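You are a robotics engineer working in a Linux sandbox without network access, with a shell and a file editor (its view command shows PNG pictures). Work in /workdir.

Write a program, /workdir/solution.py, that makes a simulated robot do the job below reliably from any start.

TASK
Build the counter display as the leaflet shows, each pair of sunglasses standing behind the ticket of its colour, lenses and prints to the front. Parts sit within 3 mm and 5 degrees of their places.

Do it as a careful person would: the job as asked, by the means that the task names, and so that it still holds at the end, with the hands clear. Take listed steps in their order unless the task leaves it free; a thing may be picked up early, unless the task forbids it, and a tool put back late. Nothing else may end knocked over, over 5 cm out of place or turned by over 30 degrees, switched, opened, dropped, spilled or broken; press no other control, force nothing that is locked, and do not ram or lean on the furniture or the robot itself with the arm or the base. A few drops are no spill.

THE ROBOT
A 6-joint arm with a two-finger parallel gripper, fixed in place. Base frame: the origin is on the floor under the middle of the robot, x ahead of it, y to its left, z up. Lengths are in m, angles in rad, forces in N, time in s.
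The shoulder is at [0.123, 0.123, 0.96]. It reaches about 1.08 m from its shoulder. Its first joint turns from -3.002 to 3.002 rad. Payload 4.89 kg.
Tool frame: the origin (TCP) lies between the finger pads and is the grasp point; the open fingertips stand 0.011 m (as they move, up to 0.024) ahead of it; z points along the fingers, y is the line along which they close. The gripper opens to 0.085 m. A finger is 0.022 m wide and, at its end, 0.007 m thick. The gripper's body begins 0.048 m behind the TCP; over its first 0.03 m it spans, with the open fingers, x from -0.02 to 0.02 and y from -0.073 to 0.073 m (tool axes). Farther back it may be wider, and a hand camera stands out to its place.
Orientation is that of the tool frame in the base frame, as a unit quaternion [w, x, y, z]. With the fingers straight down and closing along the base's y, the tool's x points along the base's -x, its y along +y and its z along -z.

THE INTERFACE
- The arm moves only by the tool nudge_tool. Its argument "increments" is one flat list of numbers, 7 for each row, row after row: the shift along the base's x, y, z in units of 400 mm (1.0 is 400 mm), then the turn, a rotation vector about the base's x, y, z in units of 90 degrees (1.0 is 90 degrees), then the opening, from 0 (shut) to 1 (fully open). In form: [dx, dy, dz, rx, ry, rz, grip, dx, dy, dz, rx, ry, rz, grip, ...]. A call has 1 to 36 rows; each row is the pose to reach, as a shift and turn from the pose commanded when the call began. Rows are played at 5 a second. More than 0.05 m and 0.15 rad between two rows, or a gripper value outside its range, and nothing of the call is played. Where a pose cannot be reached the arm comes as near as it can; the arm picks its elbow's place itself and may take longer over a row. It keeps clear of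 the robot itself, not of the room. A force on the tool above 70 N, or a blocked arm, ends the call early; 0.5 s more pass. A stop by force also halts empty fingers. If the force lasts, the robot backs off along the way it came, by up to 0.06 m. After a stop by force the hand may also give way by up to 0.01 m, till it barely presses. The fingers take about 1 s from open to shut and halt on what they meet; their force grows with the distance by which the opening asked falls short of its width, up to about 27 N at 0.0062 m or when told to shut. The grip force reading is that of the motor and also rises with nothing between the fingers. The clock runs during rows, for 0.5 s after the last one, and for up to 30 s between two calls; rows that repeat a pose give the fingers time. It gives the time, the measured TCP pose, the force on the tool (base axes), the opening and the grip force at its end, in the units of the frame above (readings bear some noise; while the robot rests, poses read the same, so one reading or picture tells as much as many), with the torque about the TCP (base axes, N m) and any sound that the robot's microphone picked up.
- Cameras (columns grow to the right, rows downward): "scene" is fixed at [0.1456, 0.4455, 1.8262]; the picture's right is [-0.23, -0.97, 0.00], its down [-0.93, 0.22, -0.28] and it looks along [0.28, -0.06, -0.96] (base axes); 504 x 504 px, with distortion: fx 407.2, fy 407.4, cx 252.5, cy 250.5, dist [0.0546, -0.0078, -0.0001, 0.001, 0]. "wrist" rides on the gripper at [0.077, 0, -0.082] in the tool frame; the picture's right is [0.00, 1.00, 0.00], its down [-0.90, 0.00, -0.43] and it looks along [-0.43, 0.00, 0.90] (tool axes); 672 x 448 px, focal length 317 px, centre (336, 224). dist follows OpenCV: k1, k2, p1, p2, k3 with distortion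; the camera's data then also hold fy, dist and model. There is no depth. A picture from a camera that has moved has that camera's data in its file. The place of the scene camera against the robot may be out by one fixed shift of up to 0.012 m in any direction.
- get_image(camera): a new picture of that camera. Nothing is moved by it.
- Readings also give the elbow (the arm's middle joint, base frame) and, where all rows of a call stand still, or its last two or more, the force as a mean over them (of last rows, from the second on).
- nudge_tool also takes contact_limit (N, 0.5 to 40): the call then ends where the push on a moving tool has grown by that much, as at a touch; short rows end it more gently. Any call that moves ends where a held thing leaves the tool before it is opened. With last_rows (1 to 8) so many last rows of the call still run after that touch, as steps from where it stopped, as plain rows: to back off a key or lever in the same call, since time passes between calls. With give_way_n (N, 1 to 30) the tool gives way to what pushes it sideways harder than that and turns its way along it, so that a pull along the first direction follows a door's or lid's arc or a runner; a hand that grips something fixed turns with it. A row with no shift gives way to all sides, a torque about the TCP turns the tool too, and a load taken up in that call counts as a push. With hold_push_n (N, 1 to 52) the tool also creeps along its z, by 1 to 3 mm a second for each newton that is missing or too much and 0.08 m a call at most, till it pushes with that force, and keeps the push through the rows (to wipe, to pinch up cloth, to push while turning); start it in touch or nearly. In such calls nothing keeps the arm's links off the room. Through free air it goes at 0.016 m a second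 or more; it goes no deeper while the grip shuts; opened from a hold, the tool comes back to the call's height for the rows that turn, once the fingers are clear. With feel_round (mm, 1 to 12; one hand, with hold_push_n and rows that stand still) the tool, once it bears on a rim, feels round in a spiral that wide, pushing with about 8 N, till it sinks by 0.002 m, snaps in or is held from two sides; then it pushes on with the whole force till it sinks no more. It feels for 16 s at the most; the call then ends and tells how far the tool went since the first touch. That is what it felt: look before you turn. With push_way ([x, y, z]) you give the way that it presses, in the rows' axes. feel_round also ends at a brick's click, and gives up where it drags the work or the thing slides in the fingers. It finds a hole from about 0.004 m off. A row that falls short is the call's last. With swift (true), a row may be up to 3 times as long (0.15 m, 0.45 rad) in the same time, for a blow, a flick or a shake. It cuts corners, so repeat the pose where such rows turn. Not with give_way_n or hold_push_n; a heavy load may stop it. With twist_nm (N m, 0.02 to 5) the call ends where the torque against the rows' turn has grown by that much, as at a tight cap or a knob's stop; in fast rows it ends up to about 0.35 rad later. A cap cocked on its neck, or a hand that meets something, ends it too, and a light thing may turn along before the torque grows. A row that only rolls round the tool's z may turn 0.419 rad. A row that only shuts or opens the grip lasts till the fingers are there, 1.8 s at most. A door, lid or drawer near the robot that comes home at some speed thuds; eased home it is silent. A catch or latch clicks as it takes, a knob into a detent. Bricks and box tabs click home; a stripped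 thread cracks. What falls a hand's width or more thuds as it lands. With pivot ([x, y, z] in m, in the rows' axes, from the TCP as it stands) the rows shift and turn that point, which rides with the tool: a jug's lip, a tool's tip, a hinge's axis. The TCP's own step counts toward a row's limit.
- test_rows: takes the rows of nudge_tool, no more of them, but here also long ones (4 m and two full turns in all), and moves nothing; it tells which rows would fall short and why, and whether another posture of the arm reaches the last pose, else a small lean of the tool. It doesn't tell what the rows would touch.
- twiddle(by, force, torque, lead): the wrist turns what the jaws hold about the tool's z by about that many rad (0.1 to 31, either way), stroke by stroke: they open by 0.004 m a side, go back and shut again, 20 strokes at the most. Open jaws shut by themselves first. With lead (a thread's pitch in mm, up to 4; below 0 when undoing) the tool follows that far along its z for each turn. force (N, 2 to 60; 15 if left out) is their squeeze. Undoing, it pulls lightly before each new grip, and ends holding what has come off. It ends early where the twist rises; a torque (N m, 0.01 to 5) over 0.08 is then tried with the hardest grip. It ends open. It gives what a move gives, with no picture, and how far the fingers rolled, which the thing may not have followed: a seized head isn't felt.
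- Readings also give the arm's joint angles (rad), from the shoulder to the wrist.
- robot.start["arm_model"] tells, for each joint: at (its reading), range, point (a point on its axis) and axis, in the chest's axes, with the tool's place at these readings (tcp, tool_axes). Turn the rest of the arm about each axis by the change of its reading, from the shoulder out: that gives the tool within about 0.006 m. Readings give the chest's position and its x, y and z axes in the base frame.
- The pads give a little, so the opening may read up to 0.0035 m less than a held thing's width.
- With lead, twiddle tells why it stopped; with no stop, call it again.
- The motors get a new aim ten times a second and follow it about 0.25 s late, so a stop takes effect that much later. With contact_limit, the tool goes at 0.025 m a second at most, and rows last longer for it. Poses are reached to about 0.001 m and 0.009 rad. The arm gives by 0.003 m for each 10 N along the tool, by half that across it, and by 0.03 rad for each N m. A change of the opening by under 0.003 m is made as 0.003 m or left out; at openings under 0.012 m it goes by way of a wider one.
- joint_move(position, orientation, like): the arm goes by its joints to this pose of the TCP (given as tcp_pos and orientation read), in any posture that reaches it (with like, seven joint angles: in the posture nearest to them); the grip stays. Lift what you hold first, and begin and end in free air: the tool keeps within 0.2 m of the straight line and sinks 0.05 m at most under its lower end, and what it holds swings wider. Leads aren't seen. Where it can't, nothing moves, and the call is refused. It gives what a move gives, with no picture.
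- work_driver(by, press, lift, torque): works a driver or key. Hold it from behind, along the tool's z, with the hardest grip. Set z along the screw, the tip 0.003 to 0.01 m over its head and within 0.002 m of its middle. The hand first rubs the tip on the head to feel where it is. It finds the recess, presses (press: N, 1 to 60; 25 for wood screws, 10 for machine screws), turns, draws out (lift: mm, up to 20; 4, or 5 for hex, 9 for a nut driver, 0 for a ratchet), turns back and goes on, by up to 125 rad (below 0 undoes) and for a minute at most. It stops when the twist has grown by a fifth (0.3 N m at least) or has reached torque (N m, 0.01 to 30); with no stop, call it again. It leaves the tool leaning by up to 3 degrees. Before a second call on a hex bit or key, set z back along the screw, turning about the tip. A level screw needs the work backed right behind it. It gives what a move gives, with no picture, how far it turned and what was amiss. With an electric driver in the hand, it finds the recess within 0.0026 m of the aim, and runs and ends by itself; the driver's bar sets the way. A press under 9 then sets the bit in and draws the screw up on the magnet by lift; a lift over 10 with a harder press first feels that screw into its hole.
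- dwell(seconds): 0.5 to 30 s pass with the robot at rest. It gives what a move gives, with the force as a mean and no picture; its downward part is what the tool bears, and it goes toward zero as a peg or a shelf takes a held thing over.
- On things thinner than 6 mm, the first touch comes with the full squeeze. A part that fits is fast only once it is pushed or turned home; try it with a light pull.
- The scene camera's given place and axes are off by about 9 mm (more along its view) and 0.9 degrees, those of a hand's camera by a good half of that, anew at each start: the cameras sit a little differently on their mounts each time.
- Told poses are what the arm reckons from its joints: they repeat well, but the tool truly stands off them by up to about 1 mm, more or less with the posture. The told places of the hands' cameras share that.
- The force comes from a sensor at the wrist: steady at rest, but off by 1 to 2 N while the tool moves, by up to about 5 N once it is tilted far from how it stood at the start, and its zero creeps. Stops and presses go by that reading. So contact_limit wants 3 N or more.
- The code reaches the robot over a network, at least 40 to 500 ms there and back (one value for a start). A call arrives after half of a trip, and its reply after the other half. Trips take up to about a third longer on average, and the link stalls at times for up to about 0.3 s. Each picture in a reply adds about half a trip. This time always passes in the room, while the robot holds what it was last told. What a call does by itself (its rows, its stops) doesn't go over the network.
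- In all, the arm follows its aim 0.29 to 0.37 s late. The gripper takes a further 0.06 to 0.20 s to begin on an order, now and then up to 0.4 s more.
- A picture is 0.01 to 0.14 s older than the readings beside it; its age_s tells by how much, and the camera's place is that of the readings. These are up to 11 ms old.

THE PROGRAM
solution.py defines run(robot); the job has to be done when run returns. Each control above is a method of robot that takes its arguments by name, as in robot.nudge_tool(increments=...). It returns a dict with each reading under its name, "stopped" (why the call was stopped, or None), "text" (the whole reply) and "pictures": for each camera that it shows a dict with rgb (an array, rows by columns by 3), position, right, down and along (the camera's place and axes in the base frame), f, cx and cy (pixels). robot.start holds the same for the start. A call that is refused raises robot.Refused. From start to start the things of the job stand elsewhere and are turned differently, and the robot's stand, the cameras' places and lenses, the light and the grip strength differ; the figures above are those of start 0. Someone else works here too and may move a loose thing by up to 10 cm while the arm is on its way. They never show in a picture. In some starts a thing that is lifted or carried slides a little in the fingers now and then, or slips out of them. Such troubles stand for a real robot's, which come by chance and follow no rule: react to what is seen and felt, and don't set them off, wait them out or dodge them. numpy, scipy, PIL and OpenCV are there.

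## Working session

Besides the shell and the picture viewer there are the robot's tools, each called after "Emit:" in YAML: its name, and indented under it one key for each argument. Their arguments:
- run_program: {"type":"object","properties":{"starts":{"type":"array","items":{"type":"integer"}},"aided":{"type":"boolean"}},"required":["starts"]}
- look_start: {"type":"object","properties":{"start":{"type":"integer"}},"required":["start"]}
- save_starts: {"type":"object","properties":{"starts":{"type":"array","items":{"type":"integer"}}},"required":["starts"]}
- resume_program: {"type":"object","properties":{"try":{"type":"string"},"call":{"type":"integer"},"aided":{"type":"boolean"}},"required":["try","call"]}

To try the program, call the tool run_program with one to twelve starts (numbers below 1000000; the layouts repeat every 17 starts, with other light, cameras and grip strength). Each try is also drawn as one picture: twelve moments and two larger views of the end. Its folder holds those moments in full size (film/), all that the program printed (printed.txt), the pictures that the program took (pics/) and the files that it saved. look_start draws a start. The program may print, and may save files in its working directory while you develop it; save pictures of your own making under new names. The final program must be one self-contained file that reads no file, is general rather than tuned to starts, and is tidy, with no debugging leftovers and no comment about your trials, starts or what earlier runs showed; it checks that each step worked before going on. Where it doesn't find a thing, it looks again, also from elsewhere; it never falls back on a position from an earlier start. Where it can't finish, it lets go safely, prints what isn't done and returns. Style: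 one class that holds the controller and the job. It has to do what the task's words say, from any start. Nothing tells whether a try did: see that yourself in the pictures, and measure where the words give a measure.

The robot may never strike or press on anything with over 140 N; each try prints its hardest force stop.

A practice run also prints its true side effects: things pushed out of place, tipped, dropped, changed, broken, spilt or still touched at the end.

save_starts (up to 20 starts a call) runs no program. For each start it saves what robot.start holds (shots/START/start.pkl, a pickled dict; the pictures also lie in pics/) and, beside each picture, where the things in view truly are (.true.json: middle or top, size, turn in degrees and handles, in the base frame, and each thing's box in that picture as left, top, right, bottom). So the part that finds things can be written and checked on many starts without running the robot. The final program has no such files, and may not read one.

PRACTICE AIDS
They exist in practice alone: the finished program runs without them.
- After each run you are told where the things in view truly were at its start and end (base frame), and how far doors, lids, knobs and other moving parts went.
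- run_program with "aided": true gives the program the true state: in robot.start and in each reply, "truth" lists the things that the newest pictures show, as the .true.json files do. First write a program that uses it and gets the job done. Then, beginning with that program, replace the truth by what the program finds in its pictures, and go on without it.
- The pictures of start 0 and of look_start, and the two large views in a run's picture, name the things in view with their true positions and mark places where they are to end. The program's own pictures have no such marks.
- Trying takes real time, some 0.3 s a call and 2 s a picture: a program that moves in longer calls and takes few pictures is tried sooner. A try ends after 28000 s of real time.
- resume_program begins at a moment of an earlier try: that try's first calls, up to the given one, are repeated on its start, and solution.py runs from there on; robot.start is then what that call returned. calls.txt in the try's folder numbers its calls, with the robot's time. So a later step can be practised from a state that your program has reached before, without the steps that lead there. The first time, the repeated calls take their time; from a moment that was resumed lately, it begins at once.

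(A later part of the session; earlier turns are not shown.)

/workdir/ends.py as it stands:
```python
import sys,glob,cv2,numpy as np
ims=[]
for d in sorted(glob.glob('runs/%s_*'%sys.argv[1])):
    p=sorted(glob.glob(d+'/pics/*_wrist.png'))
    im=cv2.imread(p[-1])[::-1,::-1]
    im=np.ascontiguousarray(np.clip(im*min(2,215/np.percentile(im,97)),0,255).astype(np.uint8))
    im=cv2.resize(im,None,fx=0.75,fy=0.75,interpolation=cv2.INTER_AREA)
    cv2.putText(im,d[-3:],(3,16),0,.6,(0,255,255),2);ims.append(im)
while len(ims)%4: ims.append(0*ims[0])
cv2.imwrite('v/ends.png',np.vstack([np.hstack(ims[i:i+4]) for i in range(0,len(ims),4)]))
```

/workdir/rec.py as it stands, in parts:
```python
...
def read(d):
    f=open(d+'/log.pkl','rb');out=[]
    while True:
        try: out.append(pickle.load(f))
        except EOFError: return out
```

View /workdir/v/ends.png

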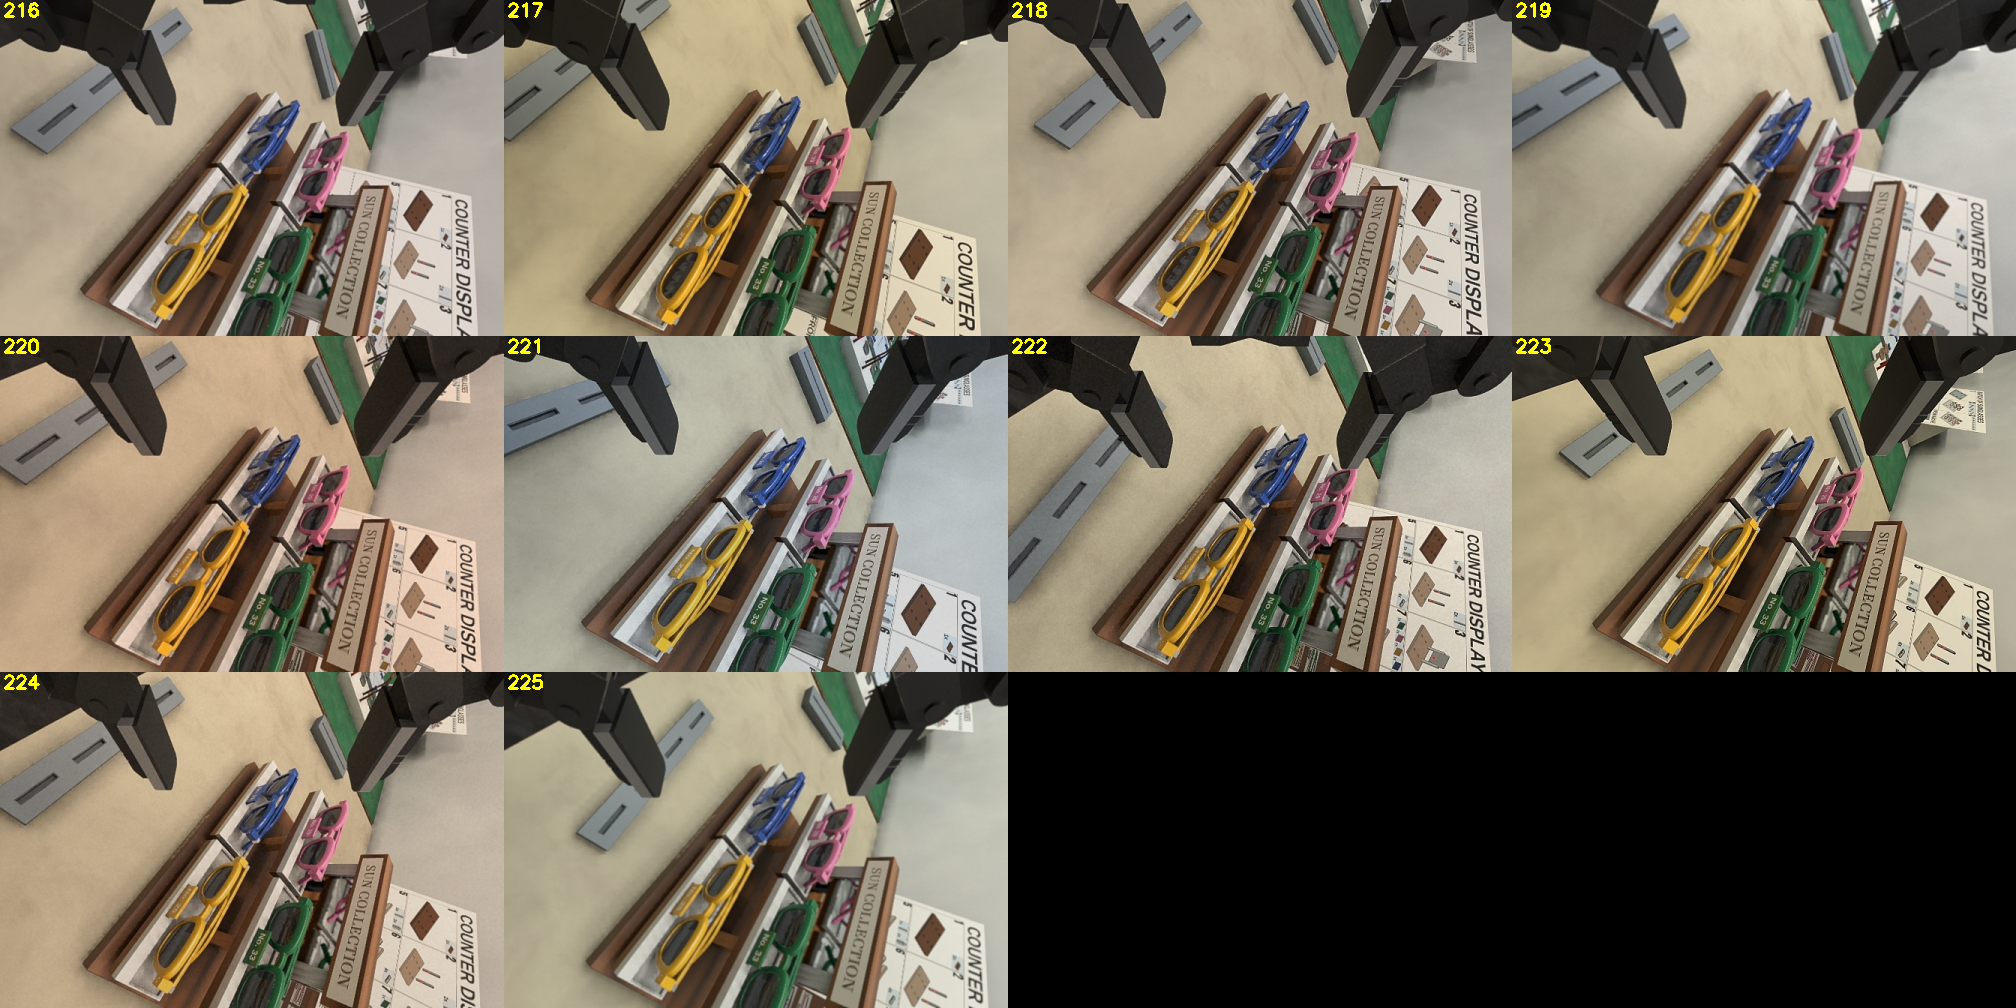

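```bash
cd /workdir; cp solution.py safe_087.py
```

```text
(no output)
```

Emit:
run_program:
  starts: [226,227,228,229,230,231,232]
  aided: false

```text
start 226: the program ran to its end; ended at 1309 s after 590 calls; force stops 0; side effects: none; picture: runs/088_start226/film.png
truly, at the start (base frame, m): display base middle [0.797, 0.038, 0.751], turned -90.0 degrees; short post middle [0.679, -0.248, 0.763], turned -113.0 degrees; display cradle middle [0.572, 0.382, 0.751], turned 93.0 degrees; blue ticket middle [0.558, 0.064, 0.757], turned -84.0 degrees; blue sunglasses middle [0.746, -0.235, 0.764], turned -90.0 degrees; short post middle [0.841, -0.206, 0.763], turned 98.0 degrees; display cradle middle [0.674, 0.336, 0.751], turned -90.0 degrees; yellow ticket middle [0.551, 0.124, 0.757], turned -84.0 degrees; yellow sunglasses middle [0.926, -0.234, 0.764], turned -123.0 degrees; tall post middle [0.706, -0.405, 0.794], turned -83.0 degrees; display cradle middle [0.766, 0.375, 0.751], turned -83.0 degrees; pink ticket middle [0.545, 0.183, 0.757], turned -84.0 degrees; pink sunglasses middle [0.579, -0.161, 0.764], turned -90.0 degrees; tall post middle [0.756, -0.399, 0.794], turned -83.0 degrees; display cradle middle [0.926, 0.374, 0.751], turned -167.0 degrees; green ticket middle [0.564, 0.004, 0.757], turned -84.0 degrees
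truly, at the end (base frame, m): display base middle [0.797, 0.038, 0.751], turned -90.0 degrees; display cradle middle [0.735, -0.047, 0.793], turned -90.0 degrees; blue ticket middle [0.716, 0.124, 0.809], turned -90.0 degrees; blue sunglasses middle [0.743, 0.124, 0.822], turned -92.0 degrees; display cradle middle [0.807, 0.123, 0.843], turned -91.0 degrees; yellow ticket middle [0.715, -0.047, 0.809], turned -90.0 degrees; yellow sunglasses middle [0.741, -0.047, 0.822], turned -91.0 degrees; tall post middle [0.813, 0.123, 0.794], turned -90.0 degrees; display cradle middle [0.736, 0.123, 0.793], turned -91.0 degrees; pink ticket middle [0.788, 0.123, 0.859], turned -91.0 degrees; pink sunglasses middle [0.813, 0.124, 0.872], turned -92.0 degrees; tall post middle [0.812, -0.047, 0.794], turned 90.0 degrees; display cradle middle [0.807, -0.047, 0.843], turned -90.0 degrees; green ticket middle [0.787, -0.047, 0.859], turned -90.0 degrees; green sunglasses middle [0.812, -0.047, 0.872], turned -90.0 degrees; grooved upright middle [0.872, 0.112, 0.829], turned 90.0 degrees

start 227: the program ran to its end; ended at 1172 s after 567 calls; force stops 0; side effects: none; picture: runs/088_start227/film.png
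truly, at the start (base frame, m): display base middle [0.561, 0.522, 0.751], turned -45.0 degrees; short post middle [0.647, 0.299, 0.763], turned -81.0 degrees; display cradle middle [0.217, 0.601, 0.751], turned 127.0 degrees; blue ticket middle [0.462, 0.322, 0.757], turned -50.0 degrees; blue sunglasses middle [0.779, 0.276, 0.764], turned -53.0 degrees; short post middle [0.683, 0.12, 0.763], turned -121.0 degrees; display cradle middle [0.282, 0.663, 0.751], turned -44.0 degrees; yellow ticket middle [0.424, 0.368, 0.757], turned -50.0 degrees; yellow sunglasses middle [0.828, 0.355, 0.764], turned -51.0 degrees; tall post middle [0.835, 0.144, 0.794], turned -40.0 degrees; display cradle middle [0.36, 0.717, 0.751], turned -51.0 degrees; pink ticket middle [0.386, 0.414, 0.757], turned -50.0 degrees; pink sunglasses middle [0.608, 0.189, 0.764], turned 98.0 degrees; tall post middle [0.867, 0.182, 0.794], turned -40.0 degrees; display cradle middle [0.556, 0.862, 0.751], turned -162.0 degrees; green ticket middle [0.501, 0.276, 0.757], turned -50.0 degrees
truly, at the end (base frame, m): display base middle [0.561, 0.522, 0.751], turned -45.0 degrees; display cradle middle [0.508, 0.589, 0.843], turned -45.0 degrees; blue ticket middle [0.444, 0.524, 0.809], turned -45.0 degrees; blue sunglasses middle [0.462, 0.542, 0.822], turned -46.0 degrees; display cradle middle [0.578, 0.418, 0.793], turned -45.0 degrees; yellow ticket middle [0.564, 0.404, 0.809], turned -45.0 degrees; yellow sunglasses middle [0.582, 0.422, 0.822], turned -46.0 degrees; tall post middle [0.512, 0.593, 0.794], turned -45.0 degrees; display cradle middle [0.458, 0.538, 0.793], turned -45.0 degrees; pink ticket middle [0.493, 0.575, 0.859], turned -45.0 degrees; pink sunglasses middle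 [0.512, 0.592, 0.872], turned -45.0 degrees; tall post middle [0.633, 0.473, 0.794], turned 45.0 degrees; display cradle middle [0.629, 0.469, 0.843], turned -45.0 degrees; green ticket middle [0.615, 0.455, 0.859], turned -45.0 degrees; green sunglasses middle [0.632, 0.473, 0.872], turned -45.0 degrees; grooved upright middle [0.56, 0.627, 0.829], turned 135.0 degrees

start 228: the program ran to its end; ended at 1092 s after 567 calls; force stops 0; side effects: none; picture: runs/088_start228/film.png
truly, at the start (base frame, m): display base middle [0.565, 0.52, 0.751], turned -44.0 degrees; short post middle [0.708, 0.115, 0.763], turned -164.0 degrees; display cradle middle [0.203, 0.599, 0.751], turned -41.0 degrees; blue ticket middle [0.444, 0.348, 0.757], turned -39.0 degrees; blue sunglasses middle [0.765, 0.285, 0.764], turned 142.0 degrees; short post middle [0.656, 0.119, 0.763], turned -134.0 degrees; display cradle middle [0.259, 0.663, 0.751], turned -45.0 degrees; yellow ticket middle [0.397, 0.386, 0.757], turned -39.0 degrees; yellow sunglasses middle [0.872, 0.356, 0.764], turned -71.0 degrees; tall post middle [0.862, 0.13, 0.794], turned -50.0 degrees; display cradle middle [0.343, 0.715, 0.751], turned -53.0 degrees; pink ticket middle [0.35, 0.423, 0.757], turned -39.0 degrees; pink sunglasses middle [0.582, 0.2, 0.764], turned -33.0 degrees; tall post middle [0.9, 0.162, 0.794], turned -50.0 degrees; display cradle middle [0.437, 0.878, 0.751], turned -118.0 degrees; green ticket middle [0.491, 0.311, 0.757], turned -39.0 degrees
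truly, at the end (base frame, m): display base middle [0.565, 0.52, 0.751], turned -44.0 degrees; display cradle middle [0.461, 0.535, 0.793], turned -43.0 degrees; blue ticket middle [0.448, 0.52, 0.809], turned -43.0 degrees; blue sunglasses middle [0.465, 0.539, 0.822], turned -45.0 degrees; display cradle middle [0.584, 0.417, 0.793], turned -44.0 degrees; yellow ticket middle [0.57, 0.403, 0.809], turned -44.0 degrees; yellow sunglasses middle [0.588, 0.421, 0.822], turned -45.0 degrees; tall post middle [0.515, 0.59, 0.794], turned -43.0 degrees; display cradle middle [0.511, 0.586, 0.843], turned -43.0 degrees; pink ticket middle [0.497, 0.572, 0.859], turned -43.0 degrees; pink sunglasses middle [0.516, 0.591, 0.872], turned -45.0 degrees; tall post middle [0.638, 0.473, 0.794], turned 46.0 degrees; display cradle middle [0.634, 0.469, 0.843], turned -43.0 degrees; green ticket middle [0.621, 0.455, 0.859], turned -43.0 degrees; green sunglasses middle [0.638, 0.472, 0.872], turned -43.0 degrees; grooved upright middle [0.562, 0.625, 0.829], turned -43.0 degrees

start 229: the program ran to its end; ended at 1156 s after 572 calls; force stops 0; side effects: none; picture: runs/088_start229/film.png
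truly, at the start (base frame, m): display base middle [0.503, 0.61, 0.751], turned -39.0 degrees; short post middle [0.642, 0.199, 0.763], turned -84.0 degrees; display cradle middle [0.158, 0.661, 0.751], turned -49.0 degrees; blue ticket middle [0.373, 0.398, 0.757], turned -47.0 degrees; blue sunglasses middle [0.707, 0.374, 0.764], turned -48.0 degrees; short post middle [0.508, 0.401, 0.763], turned -69.0 degrees; display cradle middle [0.211, 0.731, 0.751], turned -49.0 degrees; yellow ticket middle [0.332, 0.442, 0.757], turned -47.0 degrees; yellow sunglasses middle [0.823, 0.453, 0.764], turned -40.0 degrees; tall post middle [0.843, 0.233, 0.794], turned -40.0 degrees; display cradle middle [0.281, 0.806, 0.751], turned -44.0 degrees; pink ticket middle [0.291, 0.486, 0.757], turned -47.0 degrees; pink sunglasses middle [0.559, 0.267, 0.764], turned 160.0 degrees; tall post middle [0.876, 0.271, 0.794], turned -40.0 degrees; display cradle middle [0.392, 0.893, 0.751], turned 74.0 degrees; green ticket middle [0.413, 0.353, 0.757], turned -47.0 degrees
truly, at the end (base frame, m): display base middle [0.503, 0.61, 0.751], turned -39.0 degrees; display cradle middle [0.529, 0.509, 0.793], turned -39.0 degrees; blue ticket middle [0.386, 0.601, 0.809], turned -39.0 degrees; blue sunglasses middle [0.402, 0.622, 0.822], turned -41.0 degrees; display cradle middle [0.576, 0.565, 0.843], turned -39.0 degrees; yellow ticket middle [0.517, 0.493, 0.809], turned -39.0 degrees; yellow sunglasses middle [0.533, 0.514, 0.822], turned -41.0 degrees; tall post middle [0.447, 0.676, 0.794], turned -39.0 degrees; display cradle middle [0.398, 0.616, 0.793], turned -39.0 degrees; pink ticket middle [0.431, 0.657, 0.859], turned -40.0 degrees; pink sunglasses middle [0.447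, 0.677, 0.872], turned -41.0 degrees; tall post middle [0.579, 0.569, 0.794], turned 51.0 degrees; display cradle middle [0.444, 0.671, 0.843], turned -39.0 degrees; green ticket middle [0.563, 0.55, 0.859], turned -39.0 degrees; green sunglasses middle [0.578, 0.57, 0.872], turned -39.0 degrees; grooved upright middle [0.492, 0.715, 0.829], turned -39.0 degrees

start 230: the program ran to its end; ended at 1522 s after 647 calls; force stops 0; side effects: none; picture: runs/088_start230/film.png
truly, at the start (base frame, m): display base middle [0.552, 0.587, 0.751], turned -48.0 degrees; short post middle [0.942, 0.313, 0.763], turned -117.0 degrees; display cradle middle [0.202, 0.607, 0.751], turned 132.0 degrees; blue ticket middle [0.392, 0.375, 0.757], turned -45.0 degrees; blue sunglasses middle [0.688, 0.342, 0.764], turned -58.0 degrees; short post middle [0.994, 0.278, 0.763], turned -79.0 degrees; display cradle middle [0.233, 0.697, 0.751], turned -40.0 degrees; yellow ticket middle [0.349, 0.417, 0.757], turned -45.0 degrees; yellow sunglasses middle [0.806, 0.418, 0.764], turned -73.0 degrees; tall post middle [0.781, 0.18, 0.794], turned -45.0 degrees; display cradle middle [0.306, 0.742, 0.751], turned -48.0 degrees; pink ticket middle [0.307, 0.459, 0.757], turned -45.0 degrees; pink sunglasses middle [0.589, 0.217, 0.764], turned 159.0 degrees; tall post middle [0.817, 0.216, 0.794], turned -45.0 degrees; display cradle middle [0.384, 0.823, 0.751], turned 100.0 degrees; green ticket middle [0.435, 0.333, 0.757], turned -45.0 degrees
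truly, at the end (base frame, m): display base middle [0.552, 0.587, 0.751], turned -48.0 degrees; display cradle middle [0.503, 0.657, 0.843], turned -48.0 degrees; blue ticket middle [0.435, 0.596, 0.809], turned -49.0 degrees; blue sunglasses middle [0.454, 0.614, 0.822], turned -50.0 degrees; display cradle middle [0.449, 0.609, 0.793], turned -48.0 degrees; yellow ticket middle [0.548, 0.469, 0.809], turned -49.0 degrees; yellow sunglasses middle [0.567, 0.487, 0.822], turned -51.0 degrees; tall post middle [0.508, 0.661, 0.794], turned -48.0 degrees; display cradle middle [0.616, 0.53, 0.843], turned -48.0 degrees; pink ticket middle [0.489, 0.644, 0.859], turned -49.0 degrees; pink sunglasses middle [0.508, 0.661, 0.872], turned -49.0 degrees; tall post middle [0.621, 0.534, 0.794], turned 132.0 degrees; display cradle middle [0.563, 0.482, 0.793], turned -49.0 degrees; green ticket middle [0.602, 0.517, 0.859], turned -48.0 degrees; green sunglasses middle [0.621, 0.534, 0.872], turned -48.0 degrees; grooved upright middle [0.558, 0.692, 0.829], turned 132.0 degrees
Setback in step 4: the tall post left the fingers.
Setback in step 6: the cradle left the fingers.
Setback in step 6: the cradle left the fingers.
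Setback in step 6: the cradle is no longer where it was.
Setback in step 6: the cradle left the fingers.
Setback in step 7: the ticket left the fingers.

start 231: the program ran to its end; ended at 1318 s after 581 calls; force stops 0; side effects: none; picture: runs/088_start231/film.png
truly, at the start (base frame, m): display base middle [0.542, 0.598, 0.751], turned -39.0 degrees; short post middle [0.818, 0.159, 0.763], turned -46.0 degrees; display cradle middle [0.109, 0.665, 0.751], turned -51.0 degrees; blue ticket middle [0.327, 0.468, 0.757], turned -46.0 degrees; blue sunglasses middle [0.719, 0.357, 0.764], turned -36.0 degrees; short post middle [0.88, 0.328, 0.763], turned 59.0 degrees; display cradle middle [0.201, 0.724, 0.751], turned -50.0 degrees; yellow ticket middle [0.285, 0.511, 0.757], turned -46.0 degrees; yellow sunglasses middle [0.808, 0.476, 0.764], turned -68.0 degrees; tall post middle [0.716, 0.184, 0.794], turned -43.0 degrees; display cradle middle [0.319, 0.786, 0.751], turned -64.0 degrees; pink ticket middle [0.243, 0.554, 0.757], turned -46.0 degrees; pink sunglasses middle [0.539, 0.255, 0.764], turned 124.0 degrees; tall post middle [0.751, 0.221, 0.794], turned -43.0 degrees; display cradle middle [0.385, 0.886, 0.751], turned 134.0 degrees; green ticket middle [0.369, 0.425, 0.757], turned -46.0 degrees
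truly, at the end (base frame, m): display base middle [0.542, 0.598, 0.751], turned -39.0 degrees; display cradle middle [0.437, 0.604, 0.793], turned -39.0 degrees; blue ticket middle [0.425, 0.589, 0.809], turned -39.0 degrees; blue sunglasses middle [0.441, 0.609, 0.822], turned -39.0 degrees; display cradle middle [0.569, 0.496, 0.793], turned -39.0 degrees; yellow ticket middle [0.557, 0.481, 0.809], turned -39.0 degrees; yellow sunglasses middle [0.573, 0.501, 0.822], turned -40.0 degrees; tall post middle [0.487, 0.664, 0.794], turned -39.0 degrees; display cradle middle [0.615, 0.552, 0.843], turned -39.0 degrees; pink ticket middle [0.471, 0.644, 0.859], turned -39.0 degrees; pink sunglasses middle [0.486, 0.663, 0.872], turned -40.0 degrees; tall post middle [0.618, 0.557, 0.794], turned -129.0 degrees; display cradle middle [0.483, 0.66, 0.843], turned -39.0 degrees; green ticket middle [0.602, 0.537, 0.859], turned -40.0 degrees; green sunglasses middle [0.619, 0.556, 0.872], turned -39.0 degrees; grooved upright middle [0.531, 0.703, 0.829], turned 141.0 degrees

start 232: the program ran to its end; ended at 1621 s after 694 calls; force stops 0; side effects: none; picture: runs/088_start232/film.png
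truly, at the start (base frame, m): display base middle [0.532, 0.659, 0.751], turned 140.0 degrees; short post middle [0.841, 0.193, 0.763], turned -2.0 degrees; display cradle middle [0.223, 0.644, 0.751], turned -58.0 degrees; blue ticket middle [0.39, 0.454, 0.757], turned -47.0 degrees; blue sunglasses middle [0.738, 0.391, 0.764], turned -48.0 degrees; short post middle [0.883, 0.527, 0.763], turned 107.0 degrees; display cradle middle [0.238, 0.761, 0.751], turned -45.0 degrees; yellow ticket middle [0.349, 0.498, 0.757], turned -47.0 degrees; yellow sunglasses middle [0.766, 0.468, 0.764], turned 120.0 degrees; tall post middle [0.765, 0.236, 0.794], turned -43.0 degrees; display cradle middle [0.299, 0.823, 0.751], turned -45.0 degrees; pink ticket middle [0.308, 0.542, 0.757], turned -47.0 degrees; pink sunglasses middle [0.58, 0.319, 0.764], turned 127.0 degrees; tall post middle [0.8, 0.273, 0.794], turned -43.0 degrees; display cradle middle [0.389, 0.918, 0.751], turned 117.0 degrees; green ticket middle [0.431, 0.41, 0.757], turned -47.0 degrees
truly, at the end (base frame, m): display base middle [0.532, 0.659, 0.751], turned 140.0 degrees; display cradle middle [0.507, 0.761, 0.793], turned 140.0 degrees; blue ticket middle [0.65, 0.666, 0.809], turned 140.0 degrees; blue sunglasses middle [0.634, 0.647, 0.822], turned 139.0 degrees; display cradle middle [0.591, 0.596, 0.843], turned 140.0 degrees; yellow sunglasses middle [0.504, 0.756, 0.822], turned 139.0 degrees; tall post middle [0.587, 0.591, 0.794], turned 50.0 degrees; display cradle middle [0.46, 0.706, 0.843], turned 139.0 degrees; pink ticket middle [0.603, 0.611, 0.859], turned 140.0 degrees; pink sunglasses middle [0.587, 0.59, 0.872], turned 138.0 degrees; tall post middle [0.457, 0.701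, 0.794], turned -41.0 degrees; display cradle middle [0.637, 0.651, 0.793], turned 140.0 degrees; green sunglasses middle [0.457, 0.701, 0.872], turned 140.0 degrees; grooved upright middle [0.542, 0.554, 0.829], turned 140.0 degrees; grooved upright middle [0.427, 0.651, 0.829], turned -40.0 degrees; acrylic mirror middle [0.484, 0.602, 0.831], turned -40.0 degrees
Setback in step 8: the pair of sunglasses does not sit right.
Setback in step 8: the pair of sunglasses does not sit right.
Setback in step 8: the pair of sunglasses does not sit right.
```

```bash
cd /workdir; python3 - <<'E'
s=open('ck.py').read()
a=s.index('D={');b=s.index("S={'c'")
new='''D={226:"797 38 -90|c 735 -47 793 -90|tb 716 124 809 -90|gb 743 124 822 -92|c 807 123 843 -91|ty 715 -47 809 -90|gy 741 -47 822 -91|p 813 123 794 -90|c 736 123 793 -91|tp 788 123 859 -91|gp 813 124 872 -92|p 812 -47 794 90|c 807 -47 843 -90|tg 787 -47 859 -90|gg 812 -47 872 -90|u 872 112 829 90",
227:"561 522 -45|c 508 589 843 -45|tb 444 524 809 -45|gb 462 542 822 -46|c 578 418 793 -45|ty 564 404 809 -45|gy 582 422 822 -46|p 512 593 794 -45|c 458 538 793 -45|tp 493 575 859 -45|gp 512 592 872 -45|p 633 473 794 45|c 629 469 843 -45|tg 615 455 859 -45|gg 632 473 872 -45|u 560 627 829 135",
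228:"565 520 -44|c 461 535 793 -43|tb 448 520 809 -43|gb 465 539 822 -45|c 584 417 793 -44|ty 570 403 809 -44|gy 588 421 822 -45|p 515 590 794 -43|c 511 586 843 -43|tp 497 572 859 -43|gp 516 591 872 -45|p 638 473 794 46|c 634 469 843 -43|tg 621 455 859 -43|gg 638 472 872 -43|u 562 625 829 -43",
229:"503 610 -39|c 529 509 793 -39|tb 386 601 809 -39|gb 402 622 822 -41|c 576 565 843 -39|ty 517 493 809 -39|gy 533 514 822 -41|p 447 676 794 -39|c 398 616 793 -39|tp 431 657 859 -40|gp 447 677 872 -41|p 579 569 794 51|c 444 671 843 -39|tg 563 550 859 -39|gg 578 570 872 -39|u 492 715 829 -39",
230:"552 587 -48|c 503 657 843 -48|tb 435 596 809 -49|gb 454 614 822 -50|c 449 609 793 -48|ty 548 469 809 -49|gy 567 487 822 -51|p 508 661 794 -48|c 616 530 843 -48|tp 489 644 859 -49|gp 508 661 872 -49|p 621 534 794 132|c 563 482 793 -49|tg 602 517 859 -48|gg 621 534 872 -48|u 558 692 829 132",
231:"542 598 -39|c 437 604 793 -39|tb 425 589 809 -39|gb 441 609 822 -39|c 569 496 793 -39|ty 557 481 809 -39|gy 573 501 822 -40|p 487 664 794 -39|c 615 552 843 -39|tp 471 644 859 -39|gp 486 663 872 -40|p 618 557 794 -129|c 483 660 843 -39|tg 602 537 859 -40|gg 619 556 872 -39|u 531 703 829 141",
232:"532 659 140|c 507 761 793 140|tb 650 666 809 140|gb 634 647 822 139|c 591 596 843 140|gy 504 756 822 139|p 587 591 794 50|c 460 706 843 139|tp 603 611 859 140|gp 587 590 872 138|p 457 701 794 -41|c 637 651 793 140|gg 457 701 872 140|u 542 554 829 140|u 427 651 829 -40"}
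'''
open('ck2.py','w').write(s[:a]+new+s[b:])
E
python3 ck2.py; python3 ends.py 088; ls runs/088_start232/pics | tail -12; cmp solution.py final.py; cmp solution.py runs/088_start232/solution.py
```

```text
226 worst [(1.8, 'gb'), (1.2, 'gy'), (1.2, 'gp')] deg 1.5
227 worst [(1.1, 'tp'), (0.9, 'gb'), (0.9, 'c')] deg 1.2
228 worst [(1.8, 'gp'), (1.3, 'c'), (1.2, 'gb')] deg 1.4
229 worst [(1.9, 'gb'), (1.6, 'gg'), (1.3, 'gy')] deg 1.9
230 worst [(1.1, 'gy'), (1.1, 'gb'), (0.6, 'c')] deg 2.7
231 worst [(1.1, 'gp'), (1.1, 'gg'), (0.8, 'tp')] deg 0.8
232 worst [(1.8, 'gp'), (0.9, 'c'), (0.7, 'gy')] deg 1.8
735_wrist.json
735_wrist.png
744_wrist.json
744_wrist.png
747_wrist.json
747_wrist.png
749_wrist.json
749_wrist.png
751_wrist.json
751_wrist.png
753_wrist.json
753_wrist.png
```

View /workdir/v/ends.png

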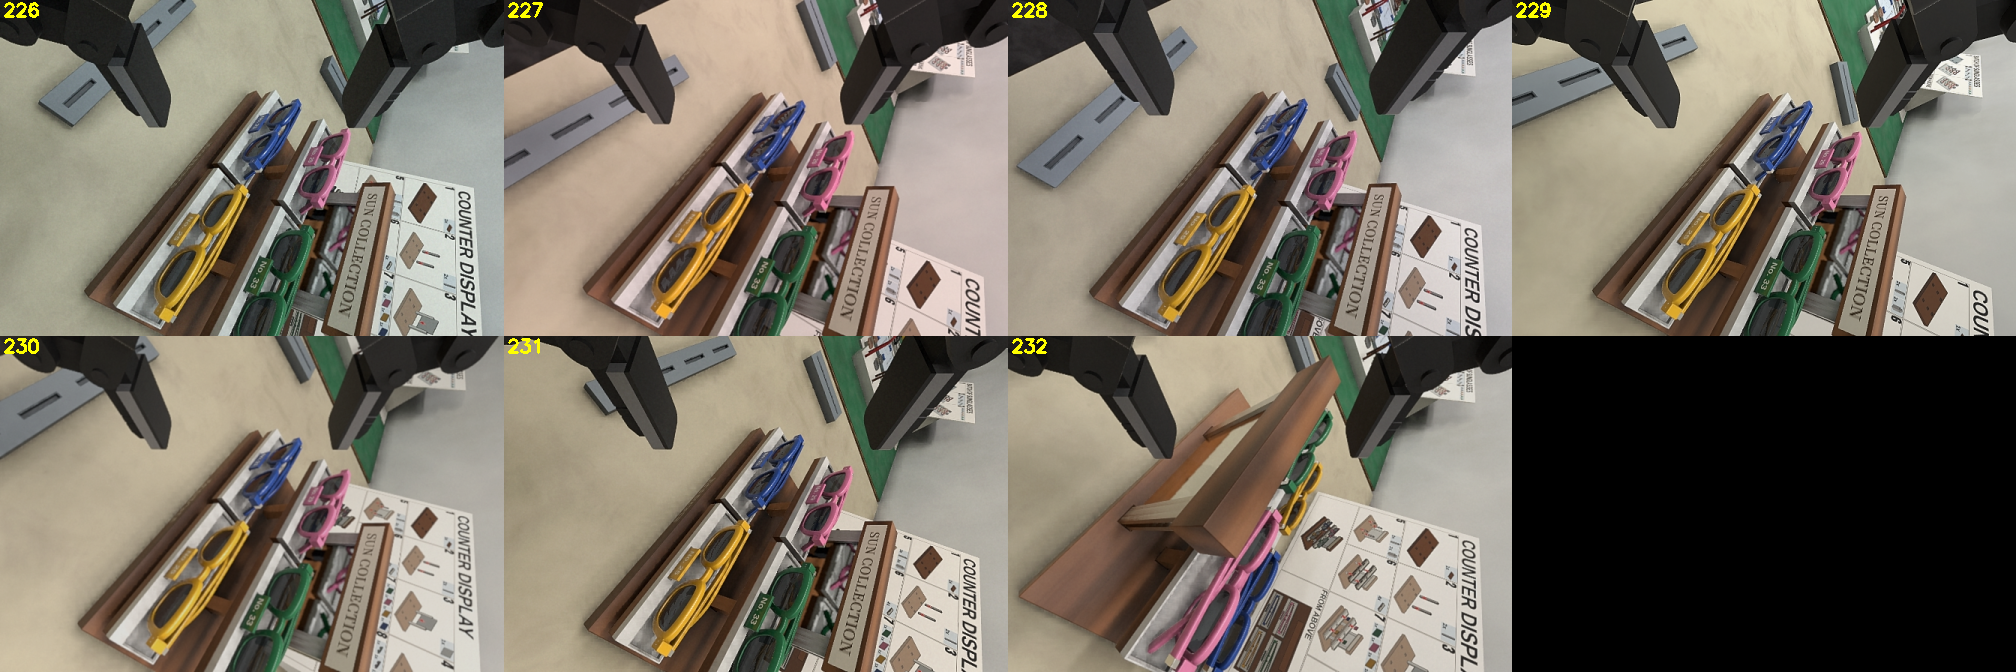

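```bash
cd /workdir; ls runs/088_start232/film; python3 - <<'E'
import cv2,numpy as np
d='runs/088_start232/pics/'
ims=[]
for n in (735,744,747,751):
    im=cv2.imread(d+'%d_wrist.png'%n)[::-1,::-1]
    im=np.ascontiguousarray(np.clip(im*min(2,215/np.percentile(im,97)),0,255).astype(np.uint8))
    im=cv2.resize(im,None,fx=1.4,fy=1.4,interpolation=cv2.INTER_CUBIC)
    cv2.putText(im,str(n),(3,16),0,.6,(0,255,255),2);ims.append(im)
cv2.imwrite('v/a.png',np.vstack([np.hstack(ims[:2]),np.hstack(ims[2:])]))
E
```

```text
00_0s.png
01_39s.png
02_112s.png
03_167s.png
04_234s.png
05_372s.png
06_513s.png
07_814s.png
08_957s.png
09_1128s.png
10_1389s.png
11_1621s.png
```

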